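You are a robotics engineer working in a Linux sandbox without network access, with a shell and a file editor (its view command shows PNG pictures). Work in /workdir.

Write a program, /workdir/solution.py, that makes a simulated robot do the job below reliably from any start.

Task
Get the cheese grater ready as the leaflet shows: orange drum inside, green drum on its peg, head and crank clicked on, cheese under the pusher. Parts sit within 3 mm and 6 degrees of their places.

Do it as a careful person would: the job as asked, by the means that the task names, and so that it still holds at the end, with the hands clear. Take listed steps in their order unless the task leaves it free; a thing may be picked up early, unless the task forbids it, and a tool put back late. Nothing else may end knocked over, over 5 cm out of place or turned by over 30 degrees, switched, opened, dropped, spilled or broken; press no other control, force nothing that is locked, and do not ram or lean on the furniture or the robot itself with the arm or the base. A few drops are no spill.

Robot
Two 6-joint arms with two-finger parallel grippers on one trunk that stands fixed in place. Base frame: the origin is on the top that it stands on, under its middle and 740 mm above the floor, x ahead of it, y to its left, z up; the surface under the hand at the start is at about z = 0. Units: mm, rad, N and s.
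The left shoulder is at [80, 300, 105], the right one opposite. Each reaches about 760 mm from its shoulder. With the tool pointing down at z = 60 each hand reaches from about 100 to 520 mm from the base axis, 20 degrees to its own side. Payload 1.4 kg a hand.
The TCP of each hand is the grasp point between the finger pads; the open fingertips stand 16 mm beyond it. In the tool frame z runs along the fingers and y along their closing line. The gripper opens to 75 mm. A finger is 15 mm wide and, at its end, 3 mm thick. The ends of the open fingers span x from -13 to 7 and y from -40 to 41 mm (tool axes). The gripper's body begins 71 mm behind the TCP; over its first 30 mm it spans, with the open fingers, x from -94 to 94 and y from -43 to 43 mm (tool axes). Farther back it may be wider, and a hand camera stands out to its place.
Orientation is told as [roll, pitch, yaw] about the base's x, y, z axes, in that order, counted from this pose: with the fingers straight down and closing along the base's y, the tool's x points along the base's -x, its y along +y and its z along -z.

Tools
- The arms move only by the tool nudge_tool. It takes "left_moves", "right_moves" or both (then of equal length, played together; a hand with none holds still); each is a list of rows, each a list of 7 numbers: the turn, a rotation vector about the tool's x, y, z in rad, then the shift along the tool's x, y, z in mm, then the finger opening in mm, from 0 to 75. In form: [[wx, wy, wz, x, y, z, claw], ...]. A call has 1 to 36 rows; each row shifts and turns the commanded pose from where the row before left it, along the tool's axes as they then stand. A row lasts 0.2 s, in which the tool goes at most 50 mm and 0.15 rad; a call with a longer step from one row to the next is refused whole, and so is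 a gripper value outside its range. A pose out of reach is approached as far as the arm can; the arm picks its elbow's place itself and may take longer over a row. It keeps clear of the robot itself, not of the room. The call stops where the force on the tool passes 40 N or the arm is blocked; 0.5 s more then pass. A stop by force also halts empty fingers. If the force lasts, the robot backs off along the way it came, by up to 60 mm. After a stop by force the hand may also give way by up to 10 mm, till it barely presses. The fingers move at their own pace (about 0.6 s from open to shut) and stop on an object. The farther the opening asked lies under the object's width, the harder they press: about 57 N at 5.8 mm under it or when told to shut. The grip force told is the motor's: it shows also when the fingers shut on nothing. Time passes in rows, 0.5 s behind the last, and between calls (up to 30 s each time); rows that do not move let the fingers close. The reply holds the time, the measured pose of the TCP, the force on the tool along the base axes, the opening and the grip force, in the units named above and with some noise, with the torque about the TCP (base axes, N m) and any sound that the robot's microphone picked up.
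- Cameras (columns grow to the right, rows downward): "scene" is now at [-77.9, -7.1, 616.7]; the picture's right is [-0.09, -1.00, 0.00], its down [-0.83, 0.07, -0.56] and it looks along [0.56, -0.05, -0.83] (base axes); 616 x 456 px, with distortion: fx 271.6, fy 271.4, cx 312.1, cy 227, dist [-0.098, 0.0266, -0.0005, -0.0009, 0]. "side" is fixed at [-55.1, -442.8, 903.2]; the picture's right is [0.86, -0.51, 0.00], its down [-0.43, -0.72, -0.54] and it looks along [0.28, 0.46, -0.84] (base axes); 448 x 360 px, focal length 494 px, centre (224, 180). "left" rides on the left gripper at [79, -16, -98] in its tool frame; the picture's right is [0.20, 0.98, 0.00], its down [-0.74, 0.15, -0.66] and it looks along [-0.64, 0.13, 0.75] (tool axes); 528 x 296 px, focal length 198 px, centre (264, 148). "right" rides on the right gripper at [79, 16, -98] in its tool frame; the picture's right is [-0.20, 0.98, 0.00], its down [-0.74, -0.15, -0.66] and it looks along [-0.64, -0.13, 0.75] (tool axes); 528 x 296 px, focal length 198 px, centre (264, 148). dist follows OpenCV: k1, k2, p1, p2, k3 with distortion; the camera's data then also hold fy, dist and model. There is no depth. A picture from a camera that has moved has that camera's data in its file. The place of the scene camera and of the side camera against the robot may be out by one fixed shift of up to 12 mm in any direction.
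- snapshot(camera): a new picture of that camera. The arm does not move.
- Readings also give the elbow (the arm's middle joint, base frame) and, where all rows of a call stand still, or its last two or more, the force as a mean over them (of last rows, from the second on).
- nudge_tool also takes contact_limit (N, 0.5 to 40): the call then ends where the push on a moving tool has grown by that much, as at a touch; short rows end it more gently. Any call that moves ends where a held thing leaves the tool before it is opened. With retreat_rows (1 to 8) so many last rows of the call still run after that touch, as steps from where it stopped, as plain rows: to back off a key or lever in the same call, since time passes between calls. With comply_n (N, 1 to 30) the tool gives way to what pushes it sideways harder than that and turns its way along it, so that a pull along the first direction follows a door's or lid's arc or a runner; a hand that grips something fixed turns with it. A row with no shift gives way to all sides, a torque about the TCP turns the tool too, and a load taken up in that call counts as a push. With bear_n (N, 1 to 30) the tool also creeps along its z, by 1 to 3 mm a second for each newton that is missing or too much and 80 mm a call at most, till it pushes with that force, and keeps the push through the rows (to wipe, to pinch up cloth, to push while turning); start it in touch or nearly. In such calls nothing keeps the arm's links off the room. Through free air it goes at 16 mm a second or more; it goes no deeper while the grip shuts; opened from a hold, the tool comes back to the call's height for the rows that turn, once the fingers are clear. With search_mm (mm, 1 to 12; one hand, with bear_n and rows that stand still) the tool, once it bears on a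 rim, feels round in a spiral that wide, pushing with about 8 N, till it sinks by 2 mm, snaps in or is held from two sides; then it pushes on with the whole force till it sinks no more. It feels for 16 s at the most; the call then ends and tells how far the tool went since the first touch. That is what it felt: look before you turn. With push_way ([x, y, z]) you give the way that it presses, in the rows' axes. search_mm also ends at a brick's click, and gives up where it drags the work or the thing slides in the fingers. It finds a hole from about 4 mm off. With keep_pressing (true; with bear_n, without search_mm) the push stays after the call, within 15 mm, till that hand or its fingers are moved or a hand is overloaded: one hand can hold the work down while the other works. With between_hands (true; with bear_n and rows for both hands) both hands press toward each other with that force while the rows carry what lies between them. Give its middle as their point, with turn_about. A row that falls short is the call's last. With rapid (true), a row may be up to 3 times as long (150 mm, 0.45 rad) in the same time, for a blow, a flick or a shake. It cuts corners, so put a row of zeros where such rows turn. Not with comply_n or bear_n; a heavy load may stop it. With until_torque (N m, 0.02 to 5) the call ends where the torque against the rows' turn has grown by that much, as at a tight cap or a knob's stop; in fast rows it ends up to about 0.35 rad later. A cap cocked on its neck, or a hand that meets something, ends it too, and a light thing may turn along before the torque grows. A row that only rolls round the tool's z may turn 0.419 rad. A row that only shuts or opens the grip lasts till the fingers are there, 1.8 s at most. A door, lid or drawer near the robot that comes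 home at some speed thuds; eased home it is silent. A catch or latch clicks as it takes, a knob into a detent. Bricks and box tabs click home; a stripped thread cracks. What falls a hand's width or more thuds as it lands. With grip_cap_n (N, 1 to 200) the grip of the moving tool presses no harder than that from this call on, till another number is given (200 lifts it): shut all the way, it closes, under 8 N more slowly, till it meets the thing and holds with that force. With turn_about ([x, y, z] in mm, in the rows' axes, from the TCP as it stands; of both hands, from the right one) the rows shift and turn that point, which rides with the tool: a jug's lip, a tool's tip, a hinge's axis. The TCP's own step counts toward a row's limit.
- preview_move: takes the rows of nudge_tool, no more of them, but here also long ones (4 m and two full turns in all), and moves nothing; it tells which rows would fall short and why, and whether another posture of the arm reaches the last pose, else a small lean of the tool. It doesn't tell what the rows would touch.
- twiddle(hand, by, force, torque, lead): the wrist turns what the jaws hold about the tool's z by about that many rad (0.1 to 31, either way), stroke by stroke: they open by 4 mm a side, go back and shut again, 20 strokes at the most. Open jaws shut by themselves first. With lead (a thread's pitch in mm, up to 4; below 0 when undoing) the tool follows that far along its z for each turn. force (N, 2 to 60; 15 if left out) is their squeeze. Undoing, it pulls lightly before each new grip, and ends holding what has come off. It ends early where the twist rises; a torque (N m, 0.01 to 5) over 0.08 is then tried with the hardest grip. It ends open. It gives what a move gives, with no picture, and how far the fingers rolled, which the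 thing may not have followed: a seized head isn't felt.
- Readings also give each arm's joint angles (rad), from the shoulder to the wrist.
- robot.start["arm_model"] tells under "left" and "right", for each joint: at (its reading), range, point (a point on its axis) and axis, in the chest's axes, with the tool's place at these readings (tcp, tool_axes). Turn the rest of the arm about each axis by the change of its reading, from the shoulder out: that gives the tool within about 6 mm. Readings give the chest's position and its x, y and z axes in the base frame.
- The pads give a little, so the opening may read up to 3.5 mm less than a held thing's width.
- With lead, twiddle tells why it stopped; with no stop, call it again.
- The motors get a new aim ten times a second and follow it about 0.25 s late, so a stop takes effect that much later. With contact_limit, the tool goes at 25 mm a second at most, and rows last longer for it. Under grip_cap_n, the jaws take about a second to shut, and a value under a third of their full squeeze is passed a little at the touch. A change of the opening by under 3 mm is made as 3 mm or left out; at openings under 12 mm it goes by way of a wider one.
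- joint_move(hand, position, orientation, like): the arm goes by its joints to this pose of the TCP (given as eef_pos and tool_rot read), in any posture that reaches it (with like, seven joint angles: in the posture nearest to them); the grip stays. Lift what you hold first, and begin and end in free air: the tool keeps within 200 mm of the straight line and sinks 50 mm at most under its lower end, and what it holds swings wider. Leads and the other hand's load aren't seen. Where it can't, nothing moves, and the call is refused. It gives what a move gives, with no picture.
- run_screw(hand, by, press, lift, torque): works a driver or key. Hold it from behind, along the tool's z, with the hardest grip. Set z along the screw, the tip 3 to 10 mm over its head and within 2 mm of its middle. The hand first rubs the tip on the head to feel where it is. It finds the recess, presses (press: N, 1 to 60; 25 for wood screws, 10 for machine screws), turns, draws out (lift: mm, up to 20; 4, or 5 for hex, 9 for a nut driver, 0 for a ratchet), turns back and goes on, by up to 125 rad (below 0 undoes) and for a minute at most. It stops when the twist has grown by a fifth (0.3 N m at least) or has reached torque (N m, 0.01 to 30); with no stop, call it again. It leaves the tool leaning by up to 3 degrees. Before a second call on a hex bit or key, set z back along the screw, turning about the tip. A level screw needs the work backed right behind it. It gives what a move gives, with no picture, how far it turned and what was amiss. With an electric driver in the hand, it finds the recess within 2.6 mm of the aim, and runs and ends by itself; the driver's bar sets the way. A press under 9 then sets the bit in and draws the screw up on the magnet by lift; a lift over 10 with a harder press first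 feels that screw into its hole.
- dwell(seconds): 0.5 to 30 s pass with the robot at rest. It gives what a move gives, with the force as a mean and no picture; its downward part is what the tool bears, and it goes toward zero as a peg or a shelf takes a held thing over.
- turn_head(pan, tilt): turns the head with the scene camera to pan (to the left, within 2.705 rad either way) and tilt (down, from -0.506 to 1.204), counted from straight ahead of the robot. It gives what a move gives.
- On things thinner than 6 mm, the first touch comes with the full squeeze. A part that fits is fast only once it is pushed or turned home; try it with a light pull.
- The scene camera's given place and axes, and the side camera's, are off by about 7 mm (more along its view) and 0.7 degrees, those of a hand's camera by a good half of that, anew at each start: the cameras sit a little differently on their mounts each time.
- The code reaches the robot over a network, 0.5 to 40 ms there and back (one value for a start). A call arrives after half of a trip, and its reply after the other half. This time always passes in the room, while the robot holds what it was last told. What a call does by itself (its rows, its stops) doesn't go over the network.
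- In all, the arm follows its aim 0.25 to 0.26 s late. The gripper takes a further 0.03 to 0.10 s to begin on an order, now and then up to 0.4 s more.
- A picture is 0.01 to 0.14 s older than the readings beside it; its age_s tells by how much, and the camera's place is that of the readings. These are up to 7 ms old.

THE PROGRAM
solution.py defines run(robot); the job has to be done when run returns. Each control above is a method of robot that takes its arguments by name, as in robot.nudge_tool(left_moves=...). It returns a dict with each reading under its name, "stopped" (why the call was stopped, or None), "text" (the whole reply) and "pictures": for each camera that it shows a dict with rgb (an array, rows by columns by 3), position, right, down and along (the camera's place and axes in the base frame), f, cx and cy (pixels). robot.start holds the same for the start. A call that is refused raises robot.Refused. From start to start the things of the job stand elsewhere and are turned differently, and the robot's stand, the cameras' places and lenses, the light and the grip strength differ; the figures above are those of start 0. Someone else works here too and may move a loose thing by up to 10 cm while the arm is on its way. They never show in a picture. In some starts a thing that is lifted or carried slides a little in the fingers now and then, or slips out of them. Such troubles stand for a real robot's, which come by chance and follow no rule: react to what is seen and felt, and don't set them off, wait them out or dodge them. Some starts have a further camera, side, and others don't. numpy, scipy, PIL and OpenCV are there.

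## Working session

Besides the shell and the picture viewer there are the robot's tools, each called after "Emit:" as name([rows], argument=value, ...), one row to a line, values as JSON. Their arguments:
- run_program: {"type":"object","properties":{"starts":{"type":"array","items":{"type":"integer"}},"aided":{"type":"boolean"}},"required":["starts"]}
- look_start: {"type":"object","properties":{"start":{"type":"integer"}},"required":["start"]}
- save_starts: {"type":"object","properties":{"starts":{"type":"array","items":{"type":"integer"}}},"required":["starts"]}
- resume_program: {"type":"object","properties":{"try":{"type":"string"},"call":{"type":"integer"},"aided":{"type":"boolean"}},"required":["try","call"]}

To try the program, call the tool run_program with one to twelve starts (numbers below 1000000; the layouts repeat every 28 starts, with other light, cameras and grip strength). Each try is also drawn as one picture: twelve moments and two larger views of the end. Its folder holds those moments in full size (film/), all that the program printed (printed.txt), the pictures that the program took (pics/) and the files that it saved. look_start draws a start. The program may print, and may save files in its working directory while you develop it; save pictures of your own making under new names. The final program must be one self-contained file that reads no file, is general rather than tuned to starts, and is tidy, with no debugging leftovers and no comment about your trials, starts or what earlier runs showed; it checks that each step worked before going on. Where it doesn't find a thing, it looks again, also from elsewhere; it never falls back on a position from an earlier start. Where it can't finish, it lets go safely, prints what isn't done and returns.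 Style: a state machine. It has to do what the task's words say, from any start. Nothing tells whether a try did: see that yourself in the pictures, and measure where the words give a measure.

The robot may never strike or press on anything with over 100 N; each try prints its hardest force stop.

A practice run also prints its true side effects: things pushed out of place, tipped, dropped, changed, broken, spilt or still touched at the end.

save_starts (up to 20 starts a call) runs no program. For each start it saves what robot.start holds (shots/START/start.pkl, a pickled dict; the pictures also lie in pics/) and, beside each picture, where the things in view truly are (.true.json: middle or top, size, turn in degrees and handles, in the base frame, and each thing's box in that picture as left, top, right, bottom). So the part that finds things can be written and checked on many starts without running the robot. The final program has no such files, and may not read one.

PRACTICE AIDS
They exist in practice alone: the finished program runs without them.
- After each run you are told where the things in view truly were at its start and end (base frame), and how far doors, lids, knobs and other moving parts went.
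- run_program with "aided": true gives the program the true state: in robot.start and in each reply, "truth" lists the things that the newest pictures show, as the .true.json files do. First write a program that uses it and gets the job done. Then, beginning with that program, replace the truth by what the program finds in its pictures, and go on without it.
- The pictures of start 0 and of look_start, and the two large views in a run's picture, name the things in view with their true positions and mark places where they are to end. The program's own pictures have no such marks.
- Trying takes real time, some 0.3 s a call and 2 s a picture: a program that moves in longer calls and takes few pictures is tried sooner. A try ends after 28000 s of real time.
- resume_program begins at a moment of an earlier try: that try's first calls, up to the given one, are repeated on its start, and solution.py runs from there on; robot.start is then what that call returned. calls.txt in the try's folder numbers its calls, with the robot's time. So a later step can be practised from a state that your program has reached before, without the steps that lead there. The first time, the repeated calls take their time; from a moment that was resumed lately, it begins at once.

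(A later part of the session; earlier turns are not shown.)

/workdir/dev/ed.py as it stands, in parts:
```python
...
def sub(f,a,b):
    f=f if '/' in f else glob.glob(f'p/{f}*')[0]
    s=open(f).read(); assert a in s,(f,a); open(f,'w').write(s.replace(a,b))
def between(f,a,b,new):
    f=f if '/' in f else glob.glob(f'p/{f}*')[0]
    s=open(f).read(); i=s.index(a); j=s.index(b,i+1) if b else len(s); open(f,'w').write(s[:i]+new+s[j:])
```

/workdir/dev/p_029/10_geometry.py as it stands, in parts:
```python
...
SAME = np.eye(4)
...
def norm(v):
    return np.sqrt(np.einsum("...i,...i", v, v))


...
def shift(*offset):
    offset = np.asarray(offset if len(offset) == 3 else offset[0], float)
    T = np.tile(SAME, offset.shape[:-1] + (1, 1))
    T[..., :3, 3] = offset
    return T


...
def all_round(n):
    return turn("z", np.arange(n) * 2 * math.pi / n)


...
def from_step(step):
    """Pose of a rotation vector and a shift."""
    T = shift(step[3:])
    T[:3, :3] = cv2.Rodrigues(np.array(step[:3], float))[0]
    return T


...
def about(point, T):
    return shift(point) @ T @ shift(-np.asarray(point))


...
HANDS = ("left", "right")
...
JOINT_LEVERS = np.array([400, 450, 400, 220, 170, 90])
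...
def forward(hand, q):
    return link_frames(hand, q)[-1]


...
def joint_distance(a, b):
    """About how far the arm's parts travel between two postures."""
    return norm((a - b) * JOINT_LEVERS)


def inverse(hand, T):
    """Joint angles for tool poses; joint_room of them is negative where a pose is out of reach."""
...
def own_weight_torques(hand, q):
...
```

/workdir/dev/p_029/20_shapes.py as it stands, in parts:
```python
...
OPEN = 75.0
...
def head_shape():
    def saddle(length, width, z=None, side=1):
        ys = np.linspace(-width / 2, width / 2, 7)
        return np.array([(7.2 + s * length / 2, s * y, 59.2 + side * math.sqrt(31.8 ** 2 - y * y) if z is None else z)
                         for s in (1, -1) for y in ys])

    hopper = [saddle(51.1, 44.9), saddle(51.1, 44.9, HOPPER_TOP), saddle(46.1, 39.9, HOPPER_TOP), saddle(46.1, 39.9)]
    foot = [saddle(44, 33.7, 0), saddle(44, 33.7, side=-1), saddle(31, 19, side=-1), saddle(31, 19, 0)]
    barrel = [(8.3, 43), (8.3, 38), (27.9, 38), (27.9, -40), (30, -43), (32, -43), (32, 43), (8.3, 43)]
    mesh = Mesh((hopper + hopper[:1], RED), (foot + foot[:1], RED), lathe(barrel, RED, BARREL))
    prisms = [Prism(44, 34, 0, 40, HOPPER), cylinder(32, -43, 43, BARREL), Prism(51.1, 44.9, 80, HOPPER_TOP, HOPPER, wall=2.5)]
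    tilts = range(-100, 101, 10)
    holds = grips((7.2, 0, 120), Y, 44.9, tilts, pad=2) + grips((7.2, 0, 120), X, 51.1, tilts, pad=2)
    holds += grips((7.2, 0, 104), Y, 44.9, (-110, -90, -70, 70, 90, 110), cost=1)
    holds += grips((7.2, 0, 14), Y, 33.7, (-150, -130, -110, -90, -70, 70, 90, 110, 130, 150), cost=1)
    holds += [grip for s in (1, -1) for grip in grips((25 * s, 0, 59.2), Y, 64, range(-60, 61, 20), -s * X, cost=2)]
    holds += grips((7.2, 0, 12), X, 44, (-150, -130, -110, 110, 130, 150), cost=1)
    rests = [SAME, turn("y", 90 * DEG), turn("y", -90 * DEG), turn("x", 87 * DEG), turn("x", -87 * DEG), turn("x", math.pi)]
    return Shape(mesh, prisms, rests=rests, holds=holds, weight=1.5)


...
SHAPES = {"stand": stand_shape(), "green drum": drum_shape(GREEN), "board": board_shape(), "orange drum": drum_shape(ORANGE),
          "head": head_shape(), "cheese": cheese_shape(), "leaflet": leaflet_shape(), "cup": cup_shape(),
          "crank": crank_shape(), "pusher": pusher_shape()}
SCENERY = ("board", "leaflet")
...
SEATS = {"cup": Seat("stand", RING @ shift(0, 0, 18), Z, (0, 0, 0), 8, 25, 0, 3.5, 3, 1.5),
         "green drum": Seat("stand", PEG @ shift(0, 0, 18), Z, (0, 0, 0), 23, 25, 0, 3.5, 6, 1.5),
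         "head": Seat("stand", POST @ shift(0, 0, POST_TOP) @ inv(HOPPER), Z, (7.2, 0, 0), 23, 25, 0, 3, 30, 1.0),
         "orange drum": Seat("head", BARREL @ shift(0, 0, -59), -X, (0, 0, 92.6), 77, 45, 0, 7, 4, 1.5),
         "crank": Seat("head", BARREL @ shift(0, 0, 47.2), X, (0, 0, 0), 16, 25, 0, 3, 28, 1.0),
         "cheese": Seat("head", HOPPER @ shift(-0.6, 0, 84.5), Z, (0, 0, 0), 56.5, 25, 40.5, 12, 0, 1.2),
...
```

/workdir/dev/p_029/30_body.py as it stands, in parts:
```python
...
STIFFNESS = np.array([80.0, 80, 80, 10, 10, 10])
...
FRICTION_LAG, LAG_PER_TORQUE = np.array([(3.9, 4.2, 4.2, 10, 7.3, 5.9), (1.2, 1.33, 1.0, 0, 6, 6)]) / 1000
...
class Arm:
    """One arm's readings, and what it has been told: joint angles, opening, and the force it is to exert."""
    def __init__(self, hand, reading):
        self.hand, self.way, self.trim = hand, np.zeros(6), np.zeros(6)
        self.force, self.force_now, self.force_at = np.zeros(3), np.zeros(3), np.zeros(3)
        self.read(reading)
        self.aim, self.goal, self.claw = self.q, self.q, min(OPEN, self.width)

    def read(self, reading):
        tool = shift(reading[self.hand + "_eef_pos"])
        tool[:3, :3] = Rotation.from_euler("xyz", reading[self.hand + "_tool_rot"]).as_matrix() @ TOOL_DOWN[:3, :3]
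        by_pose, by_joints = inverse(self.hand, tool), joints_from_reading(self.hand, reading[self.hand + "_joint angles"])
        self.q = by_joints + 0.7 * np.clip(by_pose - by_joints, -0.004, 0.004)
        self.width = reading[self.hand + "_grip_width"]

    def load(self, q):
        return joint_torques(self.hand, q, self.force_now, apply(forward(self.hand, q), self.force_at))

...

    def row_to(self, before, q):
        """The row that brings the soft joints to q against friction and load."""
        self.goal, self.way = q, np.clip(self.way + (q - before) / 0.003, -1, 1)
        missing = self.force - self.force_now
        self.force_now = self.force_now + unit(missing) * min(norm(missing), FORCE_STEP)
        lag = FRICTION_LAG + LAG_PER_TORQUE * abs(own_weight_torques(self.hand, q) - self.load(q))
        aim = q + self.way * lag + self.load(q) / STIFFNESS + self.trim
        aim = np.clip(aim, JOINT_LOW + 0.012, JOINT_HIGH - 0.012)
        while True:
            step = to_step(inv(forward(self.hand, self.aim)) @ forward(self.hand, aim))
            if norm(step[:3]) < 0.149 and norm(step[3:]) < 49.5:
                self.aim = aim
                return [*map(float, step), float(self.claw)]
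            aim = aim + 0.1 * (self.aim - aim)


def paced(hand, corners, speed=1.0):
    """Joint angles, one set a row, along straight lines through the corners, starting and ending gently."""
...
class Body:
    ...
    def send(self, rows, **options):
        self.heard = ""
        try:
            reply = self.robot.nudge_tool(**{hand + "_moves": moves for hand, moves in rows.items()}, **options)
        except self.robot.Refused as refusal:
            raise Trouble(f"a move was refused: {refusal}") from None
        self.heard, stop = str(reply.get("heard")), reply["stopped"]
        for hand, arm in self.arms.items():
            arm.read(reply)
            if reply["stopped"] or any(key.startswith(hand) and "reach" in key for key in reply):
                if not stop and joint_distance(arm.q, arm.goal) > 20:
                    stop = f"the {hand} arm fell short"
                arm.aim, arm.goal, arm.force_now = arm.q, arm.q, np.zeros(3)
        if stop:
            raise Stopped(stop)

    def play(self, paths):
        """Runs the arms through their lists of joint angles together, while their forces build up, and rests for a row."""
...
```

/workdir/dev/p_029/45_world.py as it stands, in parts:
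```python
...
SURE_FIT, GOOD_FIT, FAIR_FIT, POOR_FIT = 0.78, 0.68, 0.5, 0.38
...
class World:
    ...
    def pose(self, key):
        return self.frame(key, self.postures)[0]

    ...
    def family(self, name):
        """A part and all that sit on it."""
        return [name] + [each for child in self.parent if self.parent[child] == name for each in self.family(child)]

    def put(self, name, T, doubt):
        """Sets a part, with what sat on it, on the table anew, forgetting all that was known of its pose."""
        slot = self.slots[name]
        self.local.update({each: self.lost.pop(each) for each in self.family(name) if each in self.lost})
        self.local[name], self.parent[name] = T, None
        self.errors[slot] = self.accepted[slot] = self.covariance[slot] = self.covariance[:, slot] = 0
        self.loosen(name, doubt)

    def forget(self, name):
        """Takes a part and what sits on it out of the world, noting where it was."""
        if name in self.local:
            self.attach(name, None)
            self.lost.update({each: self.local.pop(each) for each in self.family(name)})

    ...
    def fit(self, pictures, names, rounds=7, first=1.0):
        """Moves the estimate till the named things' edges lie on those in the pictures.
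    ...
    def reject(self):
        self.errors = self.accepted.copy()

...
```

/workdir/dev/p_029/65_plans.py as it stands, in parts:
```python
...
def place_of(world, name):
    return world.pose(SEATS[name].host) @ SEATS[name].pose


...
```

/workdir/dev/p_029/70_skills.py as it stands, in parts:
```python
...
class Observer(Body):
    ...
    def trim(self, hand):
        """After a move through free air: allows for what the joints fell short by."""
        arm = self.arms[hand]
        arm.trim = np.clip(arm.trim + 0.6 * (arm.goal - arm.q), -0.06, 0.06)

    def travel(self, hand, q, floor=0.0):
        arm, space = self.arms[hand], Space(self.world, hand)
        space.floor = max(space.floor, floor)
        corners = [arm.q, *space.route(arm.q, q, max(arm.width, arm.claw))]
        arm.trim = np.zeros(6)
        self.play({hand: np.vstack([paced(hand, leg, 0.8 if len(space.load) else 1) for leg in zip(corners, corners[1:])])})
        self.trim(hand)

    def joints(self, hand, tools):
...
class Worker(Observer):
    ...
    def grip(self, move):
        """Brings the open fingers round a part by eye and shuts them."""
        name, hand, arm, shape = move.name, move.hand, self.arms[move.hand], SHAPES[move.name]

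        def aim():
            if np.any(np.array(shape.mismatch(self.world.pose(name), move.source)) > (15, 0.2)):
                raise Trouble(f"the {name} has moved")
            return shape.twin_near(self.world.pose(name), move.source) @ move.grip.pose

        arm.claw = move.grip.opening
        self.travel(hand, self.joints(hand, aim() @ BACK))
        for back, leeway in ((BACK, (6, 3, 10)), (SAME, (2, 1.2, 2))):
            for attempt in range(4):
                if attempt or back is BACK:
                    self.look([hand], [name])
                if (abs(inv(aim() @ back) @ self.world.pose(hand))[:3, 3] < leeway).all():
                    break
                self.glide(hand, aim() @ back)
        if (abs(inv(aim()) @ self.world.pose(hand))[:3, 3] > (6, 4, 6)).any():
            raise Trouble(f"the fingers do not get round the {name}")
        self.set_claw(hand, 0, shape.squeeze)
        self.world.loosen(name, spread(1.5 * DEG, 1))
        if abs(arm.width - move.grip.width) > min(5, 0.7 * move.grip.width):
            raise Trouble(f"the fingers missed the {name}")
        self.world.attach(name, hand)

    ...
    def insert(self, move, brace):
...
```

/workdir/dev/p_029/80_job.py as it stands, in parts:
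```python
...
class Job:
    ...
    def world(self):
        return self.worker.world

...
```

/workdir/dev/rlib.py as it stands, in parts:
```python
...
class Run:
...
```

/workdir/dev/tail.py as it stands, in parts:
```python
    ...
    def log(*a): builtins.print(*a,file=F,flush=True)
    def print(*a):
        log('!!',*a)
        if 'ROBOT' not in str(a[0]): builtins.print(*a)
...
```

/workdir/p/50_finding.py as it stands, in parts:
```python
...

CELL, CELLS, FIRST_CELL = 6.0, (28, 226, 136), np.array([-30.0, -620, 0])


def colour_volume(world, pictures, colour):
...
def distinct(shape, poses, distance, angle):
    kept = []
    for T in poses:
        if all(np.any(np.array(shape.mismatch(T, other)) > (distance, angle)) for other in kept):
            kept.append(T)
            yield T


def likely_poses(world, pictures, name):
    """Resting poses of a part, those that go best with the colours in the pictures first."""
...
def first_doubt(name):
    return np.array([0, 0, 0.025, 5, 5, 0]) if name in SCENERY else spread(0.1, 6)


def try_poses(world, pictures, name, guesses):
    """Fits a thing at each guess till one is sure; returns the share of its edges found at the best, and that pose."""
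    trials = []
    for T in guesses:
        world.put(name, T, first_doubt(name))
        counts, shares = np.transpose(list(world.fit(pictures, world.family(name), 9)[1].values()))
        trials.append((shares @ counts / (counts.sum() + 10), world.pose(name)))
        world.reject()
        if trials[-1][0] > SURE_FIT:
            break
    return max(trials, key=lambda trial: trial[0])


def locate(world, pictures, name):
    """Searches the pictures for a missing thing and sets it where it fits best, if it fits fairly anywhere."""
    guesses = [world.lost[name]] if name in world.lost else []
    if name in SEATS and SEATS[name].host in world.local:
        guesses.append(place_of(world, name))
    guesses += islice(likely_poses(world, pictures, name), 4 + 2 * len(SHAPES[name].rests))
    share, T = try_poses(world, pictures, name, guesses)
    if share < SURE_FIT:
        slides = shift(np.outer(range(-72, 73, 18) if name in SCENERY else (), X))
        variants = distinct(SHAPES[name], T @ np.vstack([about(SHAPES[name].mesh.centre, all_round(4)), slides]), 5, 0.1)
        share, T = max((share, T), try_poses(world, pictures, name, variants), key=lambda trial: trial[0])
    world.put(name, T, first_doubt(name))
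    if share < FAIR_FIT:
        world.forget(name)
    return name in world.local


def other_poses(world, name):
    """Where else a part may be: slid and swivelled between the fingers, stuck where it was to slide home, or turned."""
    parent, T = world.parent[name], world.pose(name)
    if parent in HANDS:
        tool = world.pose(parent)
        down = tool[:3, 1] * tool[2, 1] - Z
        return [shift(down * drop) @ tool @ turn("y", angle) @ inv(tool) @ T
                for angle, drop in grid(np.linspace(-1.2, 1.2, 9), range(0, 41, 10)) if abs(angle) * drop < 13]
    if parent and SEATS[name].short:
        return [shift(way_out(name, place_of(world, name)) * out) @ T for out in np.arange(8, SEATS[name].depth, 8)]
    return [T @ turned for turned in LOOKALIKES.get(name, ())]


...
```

```bash
cd /workdir/dev; cat > /tmp/t.py <<'E'
import sys,glob; sys.path.insert(0,'/workdir/dev')
from rlib import *
np.set_printoptions(precision=3,suppress=True,linewidth=200)
R=Run(29,49)
for h in HANDS:
  cmd=None
  for i in range(318,356):
    n,a,r=R.log[i]
    if n!='nudge_tool': continue
    rows=a.get(h+'_moves') or []
    if cmd is not None:
        for row in rows: cmd=cmd@from_step(row[:6])
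    if i==326: cmd=forward(h,Arm(h,r).q)
    print(h,i,len(rows),Arm(h,r).q,r[h+'_eef_pos'],r[h+'_ft_force'],None if cmd is None else inverse(h,cmd)-Arm(h,r).q)
print(R.log[326][2]['text'][:1500])
E
OMP_NUM_THREADS=1 python3 /tmp/t.py | cut -c1-330
```

```text
left 318 5 [-0.747 -0.123  1.887  0.819 -0.521 -0.942] [276.1, 29.1, 165.3] [0.9, 15.3, -0.4] None
left 319 0 [-0.746 -0.123  1.887  0.819 -0.522 -0.942] [276.2, 29.1, 165.3] [1.3, 15.9, -0.9] None
left 322 6 [-0.749 -0.122  1.884  0.816 -0.528 -0.939] [275.5, 27.0, 166.2] [2.9, 24.0, -1.4] None
left 323 0 [-0.749 -0.122  1.885  0.815 -0.527 -0.94 ] [275.7, 27.1, 166.1] [2.9, 23.9, -1.6] None
left 326 5 [-0.752 -0.122  1.881  0.833 -0.486 -0.941] [278.1, 32.8, 163.9] [1.2, -1.5, -1.9] [-0. -0.  0.  0. -0.  0.]
left 329 2 [-0.744 -0.121  1.881  0.831 -0.495 -0.942] [279.4, 33.4, 164.0] [0.5, -0.4, -1.3] [-0.001 -0.007 -0.002 -0.013  0.008 -0.004]
left 330 5 [-0.764 -0.12   1.874  0.836 -0.47  -0.922] [276.7, 31.2, 164.9] [-0.2, 3.9, -3.0] [-0.021  0.008 -0.024 -0.007  0.019  0.018]
left 333 6 [-0.78  -0.112  1.855  0.853 -0.443 -0.909] [275.9, 30.4, 166.0] [0.0, 6.4, -3.9] [-0.027  0.007 -0.03  -0.024 -0.007  0.009]
left 334 35 [-0.785 -0.115  1.857  0.85  -0.436 -0.9  ] [275.2, 30.0, 166.5] [1.0, 3.4, -1.6] [-0.02  -0.001 -0.015 -0.036 -0.021 -0.004]
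left 337 7 [-0.806 -0.101  1.83   0.874 -0.395 -0.877] [274.5, 29.0, 167.3] [0.0, 7.8, -2.4] [-0.036  0.012 -0.034 -0.045 -0.015  0.013]
left 338 35 [-0.812 -0.099  1.825  0.879 -0.384 -0.87 ] [274.3, 28.9, 168.0] [3.5, 5.9, -1.2] [-0.027 -0.002 -0.011 -0.065 -0.033  0.002]
left 341 5 [-0.813 -0.099  1.825  0.878 -0.382 -0.867] [274.1, 28.7, 168.0] [1.5, 7.4, -2.6] [-0.034  0.011 -0.032 -0.05  -0.023  0.012]
left 342 35 [-0.815 -0.101  1.826  0.876 -0.379 -0.868] [274.1, 28.8, 168.1] [2.2, 5.6, -2.0] [-0.03   0.    -0.016 -0.063 -0.033  0.01 ]
left 345 5 [-0.816 -0.101  1.827  0.875 -0.379 -0.866] [273.9, 28.6, 168.0] [1.5, 7.5, -3.3] [-0.033  0.011 -0.032 -0.05  -0.024  0.016]
left 346 35 [-0.82  -0.104  1.828  0.874 -0.369 -0.856] [273.2, 28.7, 168.0] [2.5, 4.4, -0.5] [-0.025  0.001 -0.016 -0.063 -0.041  0.003]
left 349 3 [-0.815 -0.113  1.842  0.864 -0.369 -0.859] [274.0, 30.6, 167.2] [2.7, -1.0, 0.7] [-0.005 -0.005 -0.006 -0.013 -0.     0.004]
left 350 0 [-0.814 -0.112  1.841  0.864 -0.37  -0.86 ] [274.4, 30.8, 167.2] [2.9, -1.2, -0.9] [-0.007 -0.005 -0.005 -0.014  0.001  0.005]
left 353 0 [-0.813 -0.113  1.842  0.864 -0.371 -0.86 ] [274.3, 30.8, 167.2] [1.8, -0.9, 0.8] [-0.007 -0.004 -0.006 -0.013  0.002  0.005]
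right 318 5 [ 1.037 -0.585  2.307  0.524 -0.149  0.654] [250.1, -79.3, 173.5] [-5.6, -17.3, 0.1] None
right 319 35 [ 1.03  -0.587  2.306  0.525 -0.138  0.653] [250.1, -79.4, 174.0] [-5.0, -15.3, -2.9] None
right 322 6 [ 1.029 -0.586  2.306  0.516 -0.134  0.65 ] [250.6, -78.0, 174.8] [-7.7, -25.8, -0.4] None
right 323 35 [ 1.023 -0.585  2.301  0.522 -0.125  0.648] [250.7, -77.9, 175.6] [-7.8, -24.3, -1.0] None
right 326 5 [ 1.026 -0.588  2.304  0.601 -0.167  0.647] [247.2, -95.0, 164.4] [-0.6, 0.2, 1.1] [-0. -0.  0. -0.  0.  0.]
right 329 2 [ 1.028 -0.589  2.304  0.54  -0.149  0.647] [250.2, -83.0, 173.3] [0.4, -0.8, -0.8] [ 0.001 -0.006 -0.001  0.042 -0.023  0.007]
right 330 0 [ 1.028 -0.589  2.304  0.539 -0.149  0.648] [250.5, -83.0, 173.4] [-0.3, -0.1, 0.7] [ 0.002 -0.006 -0.001  0.042 -0.023  0.006]
right 333 0 [ 1.028 -0.589  2.305  0.541 -0.153  0.648] [250.7, -83.8, 173.0] [-0.4, -1.9, -0.2] [ 0.002 -0.005 -0.002  0.041 -0.02   0.005]
right 334 0 [ 1.028 -0.589  2.305  0.543 -0.155  0.646] [250.6, -84.4, 172.6] [0.3, -1.3, -0.9] [ 0.002 -0.005 -0.003  0.039 -0.018  0.007]
right 337 0 [ 1.028 -0.59   2.306  0.543 -0.157  0.647] [250.9, -84.9, 172.5] [-0.3, -1.4, 0.5] [ 0.002 -0.005 -0.003  0.038 -0.015  0.006]
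right 338 0 [ 1.027 -0.59   2.305  0.547 -0.156  0.647] [250.6, -85.3, 172.2] [0.3, -1.8, 0.8] [ 0.003 -0.005 -0.002  0.035 -0.016  0.006]
right 341 0 [ 1.027 -0.59   2.305  0.547 -0.156  0.648] [250.6, -85.4, 172.2] [-0.3, -1.7, -0.4] [ 0.003 -0.005 -0.002  0.035 -0.017  0.006]
right 342 0 [ 1.027 -0.59   2.306  0.546 -0.156  0.647] [250.5, -85.4, 172.0] [-1.5, -1.8, -0.3] [ 0.003 -0.005 -0.003  0.035 -0.016  0.006]
right 345 0 [ 1.027 -0.59   2.306  0.547 -0.156  0.647] [250.5, -85.5, 172.0] [-0.9, -1.9, -0.5] [ 0.003 -0.004 -0.003  0.035 -0.016  0.006]
right 346 0 [ 1.027 -0.591  2.306  0.547 -0.156  0.648] [250.5, -85.6, 172.0] [-0.9, -1.6, -0.1] [ 0.003 -0.004 -0.003  0.035 -0.017  0.006]
right 349 0 [ 1.027 -0.591  2.307  0.545 -0.155  0.646] [250.3, -85.2, 172.0] [-0.3, -0.7, -0.1] [ 0.002 -0.004 -0.004  0.036 -0.017  0.007]
right 350 8 [ 0.945 -0.736  2.38   0.524 -0.038  0.705] [246.5, -101.1, 180.4] [-0.5, 2.3, 0.9] [-0.009 -0.014  0.001  0.082 -0.028  0.021]
right 353 7 [ 0.944 -0.729  2.388  0.529 -0.068  0.723] [250.1, -106.3, 175.5] [1.3, 0.5, 0.4] [-0.003 -0.001 -0.005  0.107 -0.041  0.016]
clock: 556.1
left_eef_pos: [278.1, 32.8, 163.9]
left_tool_rot: [0.243, -0.681, -1.918]
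left_ft_force: [1.2, -1.5, -1.9]
left_ft_torque: [0.19, 0.01, 0.13]
left_grip_width: 62.2
left_finger_force: 57.9
left_joint angles: [0.752, -0.122, 0.0, 1.881, 0.833, 1.086, -0.941]
left_elbow: [51.1, 308.0, 367.2]
right_eef_pos: [247.2, -95.0, 164.4]
right_tool_rot: [-0.672, -0.545, 1.794]
right_ft_force: [-0.6, 0.2, 1.1]
right_ft_torque: [-0.12, 0.0, -0.06]
right_grip_width: 24.3
right_finger_force: 57.6
right_joint angles: [1.026, -0.588, 0.0, 2.304, 0.602, 1.738, -0.648]
right_elbow: [-5.0, -408.1, 324.9]
left joints allow a turn about the tool's z of: [1.047, -3.142]
right joints allow a turn about the tool's z of: [2.793, -1.396]
chest position: [0.1, -0.1, 105.1]
chest axes: [[1.0, 0.0, 0.0], [0.0, 1.0, 0.0], [0.0, 0.0, 1.0]]
stops so far: 1
stopped in row 5 (right hand): the arm was blocked; the commanded pose is now the measured one
```

```bash
cd /workdir/dev; cat > cmd_drift.py <<'E'
import sys,glob; sys.path.insert(0,'/workdir/dev')
from rlib import *
np.set_printoptions(precision=1,suppress=True,linewidth=200)
ALL=[];ST=[]
for d in sorted(glob.glob('/workdir/runs/'+sys.argv[1])):
    run,s=d.split('/')[-1].split('_start')
    try: R=Run(run,s)
    except Exception as e: continue
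    arms={h:Arm(h,R.log[0][2]) for h in HANDS}
    cmd={h:forward(h,arms[h].q) for h in HANDS}; out={h:[] for h in HANDS}; way={h:np.zeros(6) for h in HANDS}; last={h:0 for h in HANDS}
    for i,(n,a,r) in enumerate(R.log):
        if n!='nudge_tool' or 'stopped' not in r: continue
        for h in HANDS:
            rows=a.get(h+'_moves') or []; Ts=[cmd[h]]
            for row in rows: Ts.append(Ts[-1]@from_step(row[:6]))
            cmd[h]=Ts[-1]; Q=inverse(h,np.array(Ts))
            for dq in np.diff(Q,axis=0): way[h]=np.clip(way[h]+dq/(0.003+FRICTION_LAG),-1,1)
            arms[h].read(r); q=arms[h].q
            e=(Q[-1]-q-way[h]*(FRICTION_LAG+LAG_PER_TORQUE*abs(own_weight_torques(h,q))))*JOINT_LEVERS
            if r['stopped'] or any(k.startswith(h) and 'reach' in k for k in r):
                cmd[h]=forward(h,arms[h].q); out[h].append(f'<{i}{"S" if r["stopped"] else "R"}>')
            elif rows and len(rows)<36 and norm(Ts[0][:3,3]-Ts[-1][:3,3])>100 and not (abs(r[h+'_grip_width']-51.2)<1 and r[h+'_ft_force'][2]<-6):
                out[h].append(f'{last[h]:.0f}>{norm(e):.0f}'); ALL.append(e); ST.append(last[h])
            last[h]=norm(e) if len(rows)<36 else last[h]
    for h in HANDS:
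        v=[int(x.split('>')[1]) for x in out[h] if x[0]!='<']
        if max(v)>15: print(run,s,h,' '.join(out[h]))
ALL=np.array(ALL); print(np.percentile(norm(ALL),[50,90,99]),np.percentile(ST,[50,90,99]),np.median(ALL,0),np.median(abs(ALL),0))
E
OMP_NUM_THREADS=1 python3 cmd_drift.py '02[7-9]_*' | cut -c1-300
```

```text
027 12 left 0>4 4>6 7>3 3>7 7>6 6>7 7>13 13>9 6>2 5>5 1>2 3>5 3>2 3>2 3>5 2>6 6>5 6>8 7>8 2>6 6>5 5>4 4>2 <325S> 5>5 4>4 4>2 2>3 3>5 5>8 8>2 3>2 2>12 <461S> 3>3 3>4 4>3 3>4 4>2 2>6 7>5 5>6 6>3 3>3 3>2 2>2 2>6 6>17 17>4 3>2 6>4 4>6 6>4 4>3 3>8 8>5 5>6 7>3 2>3 3>2 2>5 5>6 6>5 5>7 7>5 9>4 3>4
027 12 right 0>3 3>2 3>3 3>3 3>3 3>2 2>2 2>3 6>4 28>36 9>7 8>3 4>4 5>5 2>6 5>4 6>10 10>3 4>5 <325S> 2>2 3>4 4>2 2>3 3>2 2>5 5>2 1>1 3>3 3>4 10>4 <461S> 2>3 4>4 4>4 4>2 2>4 4>9 9>4 3>3 4>3 3>3 3>2 2>3 3>4 4>6 6>8 8>6 2>2 2>5 5>4 4>7 7>3 3>3 2>2 2>1 1>3 3>2 2>1 1>6
027 28 left 0>1 1>4 4>3 3>3 3>2 2>5 5>3 3>5 6>2 3>4 2>5 5>2 4>2 6>3 6>3 2>15 16>4 7>5 3>5 2>34 25>12 11>2 2>6 6>11 11>6 6>5 5>9 11>2 5>16 15>17 17>2 2>9 9>10 10>20 20>18 18>21 14>10 9>18 13>5 5>10 10>12 12>13 13>5 5>15 15>7 7>20
027 28 right 0>2 1>4 1>2 2>3 3>2 2>5 5>4 4>1 4>9 7>8 2>4 7>5 5>4 4>3 5>6 4>3 7>7 3>1 2>7 9>3 1>1 4>4 13>10 13>8 8>6 8>3 3>6 6>6 6>18 18>7 7>8 15>3 3>7 7>8 8>16 16>21 21>10 11>6 6>3 5>8 4>9 11>6 6>8 8>10 10>17 17>17 17>6 11>5 4>3 6>12 8>13
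027 30 left 0>4 4>3 3>4 4>4 4>4 4>5 5>7 7>2 11>3 8>6 2>2 6>6 2>6 8>5 7>6 3>9 9>4 6>6 7>5 9>7 <284S> 5>5 5>3 3>13 13>5 5>6 7>6 <327R> 8>41 <340R> <342R> <344R> <345R> 9>15 15>15 15>7 7>11 11>31 31>19 <415R> <417R> <418R> <432R> <445R> <447R> <448R> <462R> 24>15
027 30 right 0>9 8>4 3>3 3>3 3>3 3>6 6>5 5>3 8>4 4>4 4>5 4>5 5>3 3>4 4>7 4>6 <284S> 1>3 3>4 4>6 6>2 2>5 5>3 3>4 7>4 4>4 4>2 2>5 5>14 14>8 2>6 5>12 11>6 5>8 8>7 7>5 12>20
027 32 left 0>3 6>8 8>3 3>2 2>2 2>4 4>5 11>3 6>7 8>3 2>4 4>5 5>3 3>15 15>2 2>2 6>6 6>5 2>18 18>1 4>5 6>5 5>5 3>2 5>3 3>7 8>4 4>2 2>3 3>7 4>4 2>9
027 32 right 0>9 9>5 6>6 6>1 1>2 2>3 3>11 11>3 4>3 7>7 4>6 3>5 2>5 5>6 6>2 2>2 2>3 3>3 3>8 4>2 7>6 6>2 3>2 4>6 1>2 14>8 5>5 8>4 3>9 8>6 7>4 5>8 5>5 7>7 3>18 22>7 9>12
027 35 right 0>8 8>3 3>3 3>7 7>5 5>6 6>12 12>3 4>2 6>6 4>4 5>3 3>2 2>7 7>1 1>16 16>4 3>12 3>4 4>3 2>4 4>3 3>3 3>4 4>4 4>13 13>5 4>7 1>3 3>3 5>7 5>2 8>14 3>4 5>5 3>3 11>5 6>7 11>13 13>6 5>3 4>6 4>9 2>5 7>7 6>8 4>9 3>7 7>9
028 30 left 0>4 4>2 2>5 5>3 3>4 4>5 5>12 12>2 6>1 6>5 5>8 12>4 5>4 6>5 5>3 4>4 3>4 6>3 7>7 4>5 6>2 <298S> 3>13 13>2 2>3 3>4 4>7 7>11 <337S> 4>19 19>3 3>4 4>5 5>5 5>9 6>4 3>3 4>4 6>7 8>7 6>7 5>18 15>5 5>6 6>10 10>11 11>19 14>5 5>7 7>11 11>12 12>10 13>7 8>12
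028 30 right 0>9 8>5 5>2 2>6 6>3 3>11 11>4 4>8 6>7 3>13 14>5 5>2 7>6 5>6 6>5 6>4 4>3 <298S> 3>5 1>8 8>5 5>6 <337S> 7>3 3>4 4>2 2>2 2>2 2>4 6>5 4>4 4>3 6>4 8>3 3>9 9>10 10>5 5>10 10>2 2>4 2>1 3>9 9>2 2>8 8>6 6>3 3>19 19>6 3>3 4>4 4>2 4>9
028 37 left 0>2 2>6 7>2 2>4 4>2 2>12 12>5 5>3 7>4 5>1 5>4 4>2 3>2 2>5 7>3 3>8 8>5 81>12 4>9 7>4 4>4 4>3 3>4 4>3 3>3 9>5 7>4 <438R> <441R> <443R> <444R> <445R> <446R> <449R> <450R> 0>9 9>3 3>4 4>10 10>6 6>6 6>4 <482R> <484R> <486R> <488R> <490R> <491R> <493R> 7>10 10>11 11>10 10>6 6>13 13>18 18>8 11>
028 37 right 0>3 4>6 9>2 2>4 4>2 2>3 3>10 10>4 7>3 4>6 6>9 9>6 4>5 2>1 9>6 5>7 13>5 7>10 7>4 4>8 7>2 2>7 7>6 6>6 6>18 18>11 11>5 5>9 12>4 4>6 6>6 6>4 4>5 5>6 6>2 2>4 4>5 5>9 9>6 6>5 2>1 3>13
028 39 left 0>3 3>1 1>3 3>2 2>4 4>4 4>4 4>2 6>3 2>4 4>6 6>2 2>3 3>10 10>18 18>7 2>2 3>10 10>9 8>6 6>3 4>6 5>6 11>6 4>11 12>3 7>10 10>3 3>5 5>3 12>6
028 45 left 0>2 2>8 8>4 4>4 4>2 2>5 5>4 4>6 5>3 5>5 3>4 6>2 3>9 10>4 3>7 4>5 7>6 4>10 6>5 5>7 7>12 11>6 6>4 4>8 8>18 18>19 19>6 13>8 8>4 3>5 4>6
028 48 right 0>7 6>4 4>2 2>2 2>4 4>4 4>5 5>4 3>3 4>4 4>6 7>2 9>4 3>2 7>19 6>8 9>3 6>3 2>3 4>3 8>6 5>3 6>8 5>7 8>8
029 46 left 0>2 2>5 5>5 5>2 2>2 2>9 9>3 3>7 10>7 8>6 7>3 4>5 6>8 4>5 7>7 3>2 4>13 13>5 6>13 13>7 7>4 5>18 11>17
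029 49 left 0>5 5>2 2>3 3>2 2>2 2>3 3>3 3>4 6>5 2>5 2>4 4>4 4>2 7>8 15>6 6>4 5>4 5>5 <326S> 11>40 41>8 7>12 12>36 40>15 15>12 12>16 16>29 29>11 11>23 32>13 13>12 12>15 15>23 23>14 14>17 32>11 8>32 31>10 10>16 17>10 11>31
029 49 right 0>8 7>2 2>7 7>4 4>5 5>12 12>13 13>4 4>6 7>8 8>7 8>7 10>7 6>8 9>3 7>7 7>3 2>3 <326S> 51>53 51>35 50>54 54>22 22>17 17>28 28>52 52>28 28>25 53>65 <644R> 5>13 15>5 5>7 7>8 8>14 14>7 7>8 11>5 5>8 11>5 4>4 6>7 9>14 13>13
029 52 right 0>4 5>2 2>3 3>3 3>2 2>2 2>6 6>2 2>2 3>2 1>7 6>4 5>4 5>4 5>8 7>7 77>17 12>4 2>8 9>4 3>5 6>6 7>5 5>9 4>8 9>3 3>8
029 56 left 0>4 4>5 6>2 2>4 4>2 2>6 6>8 8>2 2>3 3>2 2>3 4>4 8>8 66>8 5>2 6>3 2>6 7>3 7>5 5>5 4>9 8>10 10>6 6>2 2>4 4>7 7>8 8>5 9>3 6>17 5>14
029 56 right 0>5 5>3 3>3 3>3 3>5 5>14 14>15 15>6 4>3 9>5 8>3 3>2 5>6 2>3 3>4 5>2 2>5 7>6 5>6 3>4 6>6 8>10 9>7 8>16 16>6 6>6 6>19 19>33 33>12 8>13 12>8 8>10 8>6
029 65 left 0>7 7>1 1>3 3>5 5>2 2>5 5>4 4>2 5>6 7>2 3>7 7>2 5>5 5>4 5>3 4>11 10>4 6>15 14>5 5>2 9>5 8>19
[ 4.4  9.5 19.9] [ 4.4  9.5 29.1] [ 0.1 -0.5 -0.6 -0.   0.  -0. ] [1.3 1.6 2.  1.  0.6 0.3]
```

```bash
cd /workdir; cat p/45_world.py; cat dev/find2.py; cat dev/ed.py
```

```text
# ---------------------------------------------------------------- the estimate of where everything is

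# What is unknown of each arm, six numbers apiece, with their spreads: the joints' zero points, their sag under torque,
# their play, what changes from posture to posture, and the poses of the arm's base and of its camera's mount.
ARM_ERRORS = {"zero": np.array([0.3, 0.3, 0.3, 2.6, 0.9, 2.4]) * DEG,
              "sag": np.array([0.02, 0.04, 0.04, 0.3, 0.3, 0.2]) * DEG,
              "play": np.full(6, 0.08 * DEG),
              "drift": np.array([0.08, 0.08, 0.08, 0.2, 0.2, 0.2]) * DEG,
              "base": np.array([0.25 * DEG, 0.3 * DEG, 0.1 * DEG, 10, 3.5, 2]),
              "mount": np.array([0.3 * DEG, 0.3 * DEG, 0.3 * DEG, 2.1, 2.1, 3.8])}
USUAL_ERRORS = {"sag": np.array([0, 0, 0, 0.2, 0.2, 0.2]) * DEG, "play": 0.13 * DEG, "base": (0, -0.85 * DEG, 0, 0, 0, 0)}
FIXED_CAMERA_ERRORS = np.array([0.6 * DEG, 0.6 * DEG, 0.6 * DEG, 7, 7, 9])
EDGE_BIAS, SIZE_BIAS = spread(0.25 * DEG, 0.15), 0.8
CREEP, PLAY, JOLT = spread(0.1 * DEG, 0.1), spread(1.5 * DEG, 1.2), spread(4 * DEG, 4)
SLIP, SLIDE = np.array([0, 1.5 * DEG, 0, 1, 0, 1]), np.array([0.6 * DEG, 0.6 * DEG, 4 * DEG, 4, 4, 1.5])
SURE_FIT, GOOD_FIT, FAIR_FIT, POOR_FIT = 0.78, 0.68, 0.5, 0.38

Score = namedtuple("Score", "count share")
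Thing = namedtuple("Thing", "mesh pose motion")
Match = namedtuple("Match", "weight pull count clear")


class World:
    """A Kalman filter over the errors of arms and cameras and over the parts' poses, fed with edges seen in pictures.

    A part's pose is kept against its parent: a hand, another part, or None for the table. A `motion` tells how a frame
    moves with each of the filter's numbers.
    """

    def __init__(self, fixed_cameras):
        spreads = {(hand, kind): value for hand in HANDS for kind, value in ARM_ERRORS.items()}
        spreads.update({camera: FIXED_CAMERA_ERRORS for camera in fixed_cameras}, **{name: np.zeros(6) for name in SHAPES})
        self.slots = {key: slice(6 * k, 6 * k + 6) for k, key in enumerate(spreads)}
        self.covariance = np.diag(np.concatenate(list(spreads.values())) ** 2)
        self.errors = np.zeros(len(self.covariance))
        for hand in HANDS:
            for kind, value in USUAL_ERRORS.items():
                self.errors[self.slots[hand, kind]] = value
        self.accepted = self.errors.copy()
        self.local, self.lost, self.parent, self.postures, self.walls = {}, {}, {}, {}, np.full(2, np.inf)

    def error(self, *key):
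        return self.errors[self.slots[key if len(key) > 1 else key[0]]]

    def motion(self, rows):
        motion = np.zeros((len(self.errors), 6))
        for key, value in rows.items():
            motion[self.slots[key]] = value
        return motion

    def base(self, hand):
        """What takes an arm's nominal frames to the true ones."""
        return about(BASE[hand][:3, 3], from_step(self.error(hand, "base")))

    def joint_errors(self, hand, posture):
        """How far the joints stand from their readings, and the share of each kind of error in that."""
        shares = {"zero": np.ones(6), "drift": np.ones(6), "sag": posture.torque,
                  "play": np.clip(posture.torque / 0.1 - posture.way, -1, 1)}
        return sum(share * self.error(hand, kind) for kind, share in shares.items()), shares

    def frame(self, key, postures):
        """Pose and motion of a hand's tool or of a part."""
        if key is None:
            return SAME, self.motion({})
        if key in HANDS:
            off, shares = self.joint_errors(key, postures[key])
            q = postures[key].q + off
            axes = joint_twists(key, q)
            rows = {(key, kind): share[:, None] * axes for kind, share in shares.items()}
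            return self.base(key) @ forward(key, q), self.motion({(key, "base"): twists(BASE[key]), **rows})
        above, motion = self.frame(self.parent[key], postures)
        centre = SHAPES[key].mesh.centre
        T = above @ self.local[key] @ about(centre, from_step(self.error(key)))
        return T, motion + self.motion({key: twists(T @ shift(centre))})

    def pose(self, key):
        return self.frame(key, self.postures)[0]

    def carrier(self, name):
        """The hand that carries a part, if any."""
        return self.carrier(self.parent[name]) if name in self.local else name

    def camera(self, picture):
        if picture.camera in HANDS:
            tool, motion = self.frame(picture.camera, picture.postures)
            key, mount = (picture.camera, "mount"), tool @ CAMERA[picture.camera]
        else:
            key, mount, motion = picture.camera, picture.given, 0
        return mount @ from_step(self.error(key)), motion + self.motion({key: twists(mount)})

    def family(self, name):
        """A part and all that sit on it."""
        return [name] + [each for child in self.parent if self.parent[child] == name for each in self.family(child)]

    def put(self, name, T, doubt):
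        """Sets a part, with what sat on it, on the table anew, forgetting all that was known of its pose."""
        slot = self.slots[name]
        self.local.update({each: self.lost.pop(each) for each in self.family(name) if each in self.lost})
        self.local[name], self.parent[name] = T, None
        self.errors[slot] = self.accepted[slot] = self.covariance[slot] = self.covariance[:, slot] = 0
        self.loosen(name, doubt)

    def forget(self, name):
        """Takes a part and what sits on it out of the world, noting where it was."""
        if name in self.local:
            self.attach(name, None)
            self.lost.update({each: self.local.pop(each) for each in self.family(name)})

    def loosen(self, key, doubt, axes=None):
        """Adds doubt to six of the numbers. That of a part may be given along other axes than its own."""
        ways = np.diag(doubt)
        if axes is not None:
            ways = ways @ twists(axes) @ inv(twists(self.pose(key) @ shift(SHAPES[key].mesh.centre)))
        self.covariance[self.slots[key], self.slots[key]] += ways.T @ ways

    def shake(self, name, doubt, slip):
        """Allows for a part having moved and, if it is held, having slid and swivelled between the fingers."""
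        self.loosen(name, doubt)
        if self.parent[name] in HANDS:
            self.loosen(name, slip * SLIP, self.pose(self.parent[name]))

    def jolt(self, name):
        """Allows for a part having been knocked. One that lies on the table by itself then slides along it."""
        if self.parent[name] or name in self.parent.values():
            self.shake(name, JOLT, 4)
        else:
            self.loosen(name, SLIDE, shift(apply(self.pose(name), SHAPES[name].mesh.centre)))
        if self.carrier(name):
            self.loosen((self.carrier(name), "drift"), 3 * ARM_ERRORS["drift"])

    def attach(self, name, parent):
        """Leaves a part where it is, but from now on it moves with another parent."""
        T, motion = self.frame(name, self.postures)
        above, carried = self.frame(parent, self.postures)
        slot, change = self.slots[name], np.eye(len(self.errors))
        change[slot] = ((motion - carried) @ inv(motion[slot])).T
        self.local[name], self.parent[name] = inv(above) @ T, parent
        self.errors[slot] = self.accepted[slot] = 0
        self.covariance = change @ self.covariance @ change.T

    def guide(self, name):
        """Takes in that a part which has slid well into its seat is held in line by it, but for some play."""
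        seat = SEATS[name]
        (T, motion), (host, carried) = self.frame(name, self.postures), self.frame(seat.host, self.postures)
        tip = SHAPES[name].twin_near(T, host @ seat.pose) @ shift(seat.tip)
        off, across = to_step(inv(host @ seat.pose @ shift(seat.tip)) @ tip), [0, 1, 3, 4]
        if seat.push and abs(off[5]) < seat.depth - 8 and norm(off[:2]) < 0.25 and norm(off[3:5]) < 12:
            slopes = ((motion - carried) @ inv(twists(tip)))[:, across]
            gain = self.covariance @ slopes @ inv(slopes.T @ self.covariance @ slopes + np.diag(PLAY[across] ** 2))
            self.accepted = self.errors - gain @ off[across]
            self.errors, self.covariance = self.accepted.copy(), self.covariance - gain @ slopes.T @ self.covariance

    def follow(self, postures):
        """Takes note that the arms have moved."""
        for hand, old in self.postures.items():
            slot, kept = self.slots[hand, "drift"], math.exp(-norm(postures[hand].q - old.q) / 0.4)
            self.errors[slot] = self.accepted[slot] = self.errors[slot] * kept
            self.covariance[slot] *= kept
            self.covariance[:, slot] *= kept
            self.loosen((hand, "drift"), ARM_ERRORS["drift"] * math.sqrt(1 - kept ** 2))
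            self.loosen((hand, "drift"), ARM_ERRORS["sag"] * (postures[hand].torque - old.torque) * kept)
        self.postures = postures

    def mark_robot(self, picture):
        to_camera, balls, radii = inv(self.camera(picture)[0]), [], []
        if norm(to_step(to_camera @ picture.marked_from) / spread(0.005, 2)) < 1:
            return
        picture.marked_from = inv(to_camera)
        for hand, posture in picture.postures.items():
            in_tool = PALM_BALLS[:0] if hand == picture.camera else hand_balls(hand, posture.width)
            centres, sizes = robot_balls(hand, posture.q + self.joint_errors(hand, posture)[0], in_tool)
            balls.append(apply(to_camera @ self.base(hand), centres))
            radii.append(sizes)
        tool = self.frame(picture.camera if picture.camera in HANDS else None, picture.postures)[0]
        picture.mark_robot(np.vstack([*balls, apply(to_camera, TRUNK_BALLS[:, :3])]),
                           np.concatenate([*radii, TRUNK_BALLS[:, 3]]), to_camera @ tool)

    def things(self, picture):
        things = {name: Thing(SHAPES[name].mesh, *self.frame(name, picture.postures)) for name in self.local}
        things.update({hand: Thing(gripper_mesh(picture.postures[hand].width), *self.frame(hand, picture.postures))
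                       for hand in HANDS})
        return things

    def visible_edges(self, picture, names):
        """For each named thing in view, the edge samples that nothing hides."""
        self.mark_robot(picture)
        camera, things, found = self.camera(picture)[0], self.things(picture), {}
        for name in names:
            mesh, T = things[name].mesh, inv(camera) @ things[name].pose
            if apply(T, mesh.centre)[2] < -mesh.radius:
                continue
            points, ways, faces, outline = mesh.edge_samples(inv(T)[:3, 3], (3 if mesh.radius < 200 else 6) / picture.f)
            seen = apply(T, points)
            keep = picture.shows(picture.pixels(seen), seen[:, 2] - (25 if name in HANDS else 0))
            if name in HANDS:
                keep &= outline & (points[:, 2] > -50)
            for other in things.values():
                if keep.any():
                    back = inv(other.pose) @ camera
                    keep[keep] = ~other.mesh.hides(back[:3, 3], apply(back, seen[keep]))
            if keep.sum() >= 8:
                found[name] = points[keep], ways[keep], mesh.colours[faces[keep]], outline[keep]
        return found

    def match(self, picture, camera, name, edges, narrowing):
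        """Looks for a thing's edges near where they should be: what that says of the filter's numbers."""
        points, ways, colours, outline = edges
        pose, motion = self.frame(name, picture.postures)
        middle = points.mean(0)
        motion = (motion - camera[1]) @ inv(twists(pose @ shift(middle)))
        T = inv(camera[0]) @ pose
        seen = apply(T, points)
        pixels, depth = picture.pixels(seen), np.maximum(seen[:, 2:], 10)
        normals = unit(picture.pixels(apply(T, points + 0.1 * ways)) - pixels)[:, ::-1] * (-1, 1)
        slopes = np.c_[normals, -(normals * seen[:, :2] / depth).sum(1)] * picture.f / depth @ T[:3, :3]
        slopes = np.c_[cross(points - middle, slopes), slopes]
        unsure = math.sqrt((slopes @ (motion.T @ self.covariance @ motion) * slopes).sum(1).mean() + 0.1)
        reach = max(3, round(min(3 * unsure, 30) * narrowing))
        offsets, clear = picture.find_edges(pixels, normals, colours, outline, reach)
        if name not in HANDS:
            clear *= picture.shows(pixels + normals * offsets[:, None], depth[:, 0])
        scale = reach / 4
        weights = clear / (scale ** 2 + offsets ** 2) / 4
        weight = slopes.T @ (slopes * weights[:, None])
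        ranging = np.r_[0, 0, 0, seen.mean(0) @ T[:3, :3]] * SIZE_BIAS / norm(pixels.std(0))
        bias = np.diag(EDGE_BIAS * max(1, depth.mean() / 130)) ** 2 + np.outer(ranging, ranging)
        trust = motion @ inv(np.eye(6) + weight @ bias)
        return Match(trust @ weight @ motion.T, trust @ (slopes.T @ (weights * offsets)), len(points),
                     (np.minimum(2 * clear, 1) * (abs(offsets) < 1.3)).sum())

    def fit(self, pictures, names, rounds=7, first=1.0):
        """Moves the estimate till the named things' edges lie on those in the pictures.

        Returns the weight of that evidence, and for each thing its count of edge samples and the share that was found.
        """
        for k in range(rounds):
            if k % 3 == 0:
                views = [self.visible_edges(picture, names) for picture in pictures]
            weight, pull, tally = np.zeros_like(self.covariance), 0, {name: np.zeros(2) for name in names}
            for picture, view in zip(pictures, views):
                camera = self.camera(picture)
                for name, edges in view.items():
                    match = self.match(picture, camera, name, edges, first * (0.1 / first) ** (k / (rounds - 2)))
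                    weight, pull = weight + match.weight, pull + match.pull
                    tally[name] += match.count, match.clear
            pull = pull + weight @ (self.errors - self.accepted)
            self.errors = self.accepted + self.covariance @ np.linalg.solve(np.eye(len(pull)) + weight @ self.covariance, pull)
        return weight, {name: Score(count, clear / (count + 5)) for name, (count, clear) in tally.items()}

    def accept(self, weight):
        """Keeps the last fit."""
        covariance = self.covariance @ inv(np.eye(len(weight)) + weight @ self.covariance)
        self.covariance, self.accepted = (covariance + covariance.T) / 2, self.errors.copy()

    def reject(self):
        self.errors = self.accepted.copy()

    def update(self, pictures, watched):
        """Takes in new pictures, allowing for a jolt to the watched parts and to those that they sit on.

        Returns each thing's count and share of edges.
        """
        names = [*HANDS, *(name for name in self.local if name != "leaflet")]
        watched = [name for name in self.local if set(self.family(name)) & set(watched)]
        for name in self.local.keys() - SCENERY:
            self.shake(name, CREEP, 0.3)
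        trial = deepcopy(self)
        for name in watched:
            trial.jolt(name)
        for name in filter(self.local.__contains__, SEATS):
            if SEATS[name].host in self.local:
                self.guide(name)
                trial.guide(name)
        scores = self.fit(pictures, names)[1]
        for name, score in trial.fit(pictures, names, 9)[1].items() if watched else ():
            if name in watched and score.share > scores[name].share + 0.8 / math.sqrt(score.count + 1):
                self.jolt(name)
                self.errors[self.slots[name]], scores[name] = trial.error(name), score
        self.accept(self.fit(pictures, [name for name in names if scores[name].share > POOR_FIT], 4, first=0.2)[0])
        return scores


"""find2.py 'glob': rerun first sight on the first survey of dev runs"""
from rlib import *
from multiprocessing import Pool
def one(d):
    run,s=os.path.basename(d).split('_start'); R=Run(run,s); _,P=R.at(0); tr=R.truth(R.snaps[0][1]); t0=time.process_time()
    w=find_everything([c for c in R.G if c not in HANDS],P); sc=w.fit(P,list(w.local),3)[1]
    txt=f'{run}/{s} {time.process_time()-t0:.0f}s '
    for n in SHAPES:
        if n not in w.local: txt+=f'{n[:3]}:NONE '; continue
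        txt+=f'{n[:3]}:{sc[n].share*100:.0f} '
        if n in tr:
            e=cmp(w,n,tr[n])
            if norm(e[:3]-cmp(w,'stand',tr['stand'])[:3]+[12*(n=='leaflet'),0,0])>6+6*(n in SCENERY) or abs(e[3:]).max()>4 and tr[n]['tilt']<20: txt+=f'<<{e.round()}>> '
    return txt
if __name__=='__main__':
    for t in Pool(2).imap(one,sorted(d for g in sys.argv[1:] for d in glob.glob(f'/workdir/runs/{g}'))): print(t,flush=True)
import glob,os
os.chdir('/workdir')
def sub(f,a,b):
    f=f if '/' in f else glob.glob(f'p/{f}*')[0]
    s=open(f).read(); assert a in s,(f,a); open(f,'w').write(s.replace(a,b))
def between(f,a,b,new):
    f=f if '/' in f else glob.glob(f'p/{f}*')[0]
    s=open(f).read(); i=s.index(a); j=s.index(b,i+1) if b else len(s); open(f,'w').write(s[:i]+new+s[j:])
```

```bash
cd /workdir/dev; cat > /tmp/e.py <<'E'
import sys; sys.path.insert(0,'/workdir/dev')
from ed import *
between('50','def locate(','def other_poses','''def locate(world, pictures, name):
    """Searches the pictures for a missing thing and sets it where it fits best, if it fits fairly anywhere."""
    shape, likely, trials = SHAPES[name], likely_poses(world, pictures, name), []
    slides = shift(np.outer(range(-72, 73, 18) if name in SCENERY else (), X))
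    variants = np.vstack([about(shape.mesh.centre, all_round(4)), slides])
    guesses = [world.lost[name]] if name in world.lost else []
    if name in SEATS and SEATS[name].host in world.local:
        guesses.append(place_of(world, name))
    for lot in (guesses, []):
        lot += islice(likely, 4 + 2 * len(shape.rests))
        trials.append(try_poses(world, pictures, name, lot))
        if trials[-1].share < SURE_FIT:
            trials.append(try_poses(world, pictures, name, distinct(shape, trials[-1].pose @ variants, 5, 0.1)))
        best = max(trials, key=attrgetter("share"))
        if best.share > FAIR_FIT + 0.1:
            break
    world.put(name, best.pose, first_doubt(name))
    if best.share < FAIR_FIT:
        world.forget(name)
    return name in world.local


''')
between('50','def try_poses(','def locate','''def try_poses(world, pictures, name, guesses):
    """Fits a thing at each guess till one is sure; returns the share of its edges found at the best, and that pose."""
    trials = [Trial(-1, SAME)]
    for T in guesses:
        world.put(name, T, first_doubt(name))
        counts, shares = np.transpose(list(world.fit(pictures, world.family(name), 9)[1].values()))
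        trials.append(Trial(shares @ counts / (counts.sum() + 10), world.pose(name)))
        world.reject()
        if trials[-1].share > SURE_FIT:
            break
    return max(trials, key=attrgetter("share"))


''')
sub('50','''np.array([-30.0, -620, 0])
''','''np.array([-30.0, -620, 0])
Trial = namedtuple("Trial", "share pose")
''')
sub('30','''        self.aim, self.goal, self.claw = self.q, self.q, min(OPEN, self.width)
''','''        self.aim, self.goal, self.claw, self.adrift = self.q, self.q, min(OPEN, self.width), False
''')
sub('30','''    def row_to(''','''    def find_aim(self):
        """A stop under load leaves the robot's aim somewhere off the reading. In free air the arm shows where it is."""
        resting = self.q + self.way * FRICTION_LAG + self.load(self.q) / STIFFNESS
        if self.adrift and joint_distance(self.aim, resting) > 14:
            self.aim, self.goal, self.trim = resting, self.q, np.zeros(6)

    def row_to(''')
sub('30','''arm.aim, arm.goal, arm.force_now = arm.q, arm.q, np.zeros(3)''','''arm.aim, arm.goal, arm.force_now, arm.adrift = arm.q, arm.q, np.zeros(3), True''')
sub('70','''        arm = self.arms[hand]
        arm.trim = np.clip''','''        arm = self.arms[hand]
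        arm.find_aim()
        arm.trim = np.clip''')
sub('70','''        arm.trim = np.zeros(6)
        self.play({hand: np.vstack([paced(hand, leg, 0.8 if len(space.load) else 1) for leg in zip(corners, corners[1:])])})
        self.trim(hand)
''','''        arm.find_aim()
        arm.trim = np.zeros(6)
        self.play({hand: np.vstack([paced(hand, leg, 0.8 if len(space.load) else 1) for leg in zip(corners, corners[1:])])})
        self.trim(hand)
        arm.adrift = False
''')
sub('70','''        if abs(arm.width - move.grip.width) > min(5, 0.7 * move.grip.width):''','''        if not -min(5, 0.7 * move.grip.width) < arm.width - move.grip.width < 2.6:''')
sub('20','Y, 33.7, (-150','Y, 35, (-150')
sub('20','X, 44, (-150','X, 45, (-150')
E
python3 /tmp/e.py; cat ../p/00_head.py
```

```text
"""Sets up the rotary cheese grater with two arms.

The parts' shapes are fitted to the camera pictures, together with the arms' own errors. A planner picks hands, grips and
paths, and a state machine works through the leaflet's steps, looking at the result of each before it goes on.
Units are mm, rad and N; a pose is a 4 x 4 matrix.
"""

import math
from collections import namedtuple
from contextlib import suppress
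from copy import copy, deepcopy
from functools import lru_cache
from itertools import islice

import cv2
import numpy as np
from scipy import ndimage
from scipy.sparse.csgraph import dijkstra
from scipy.spatial.transform import Rotation
```

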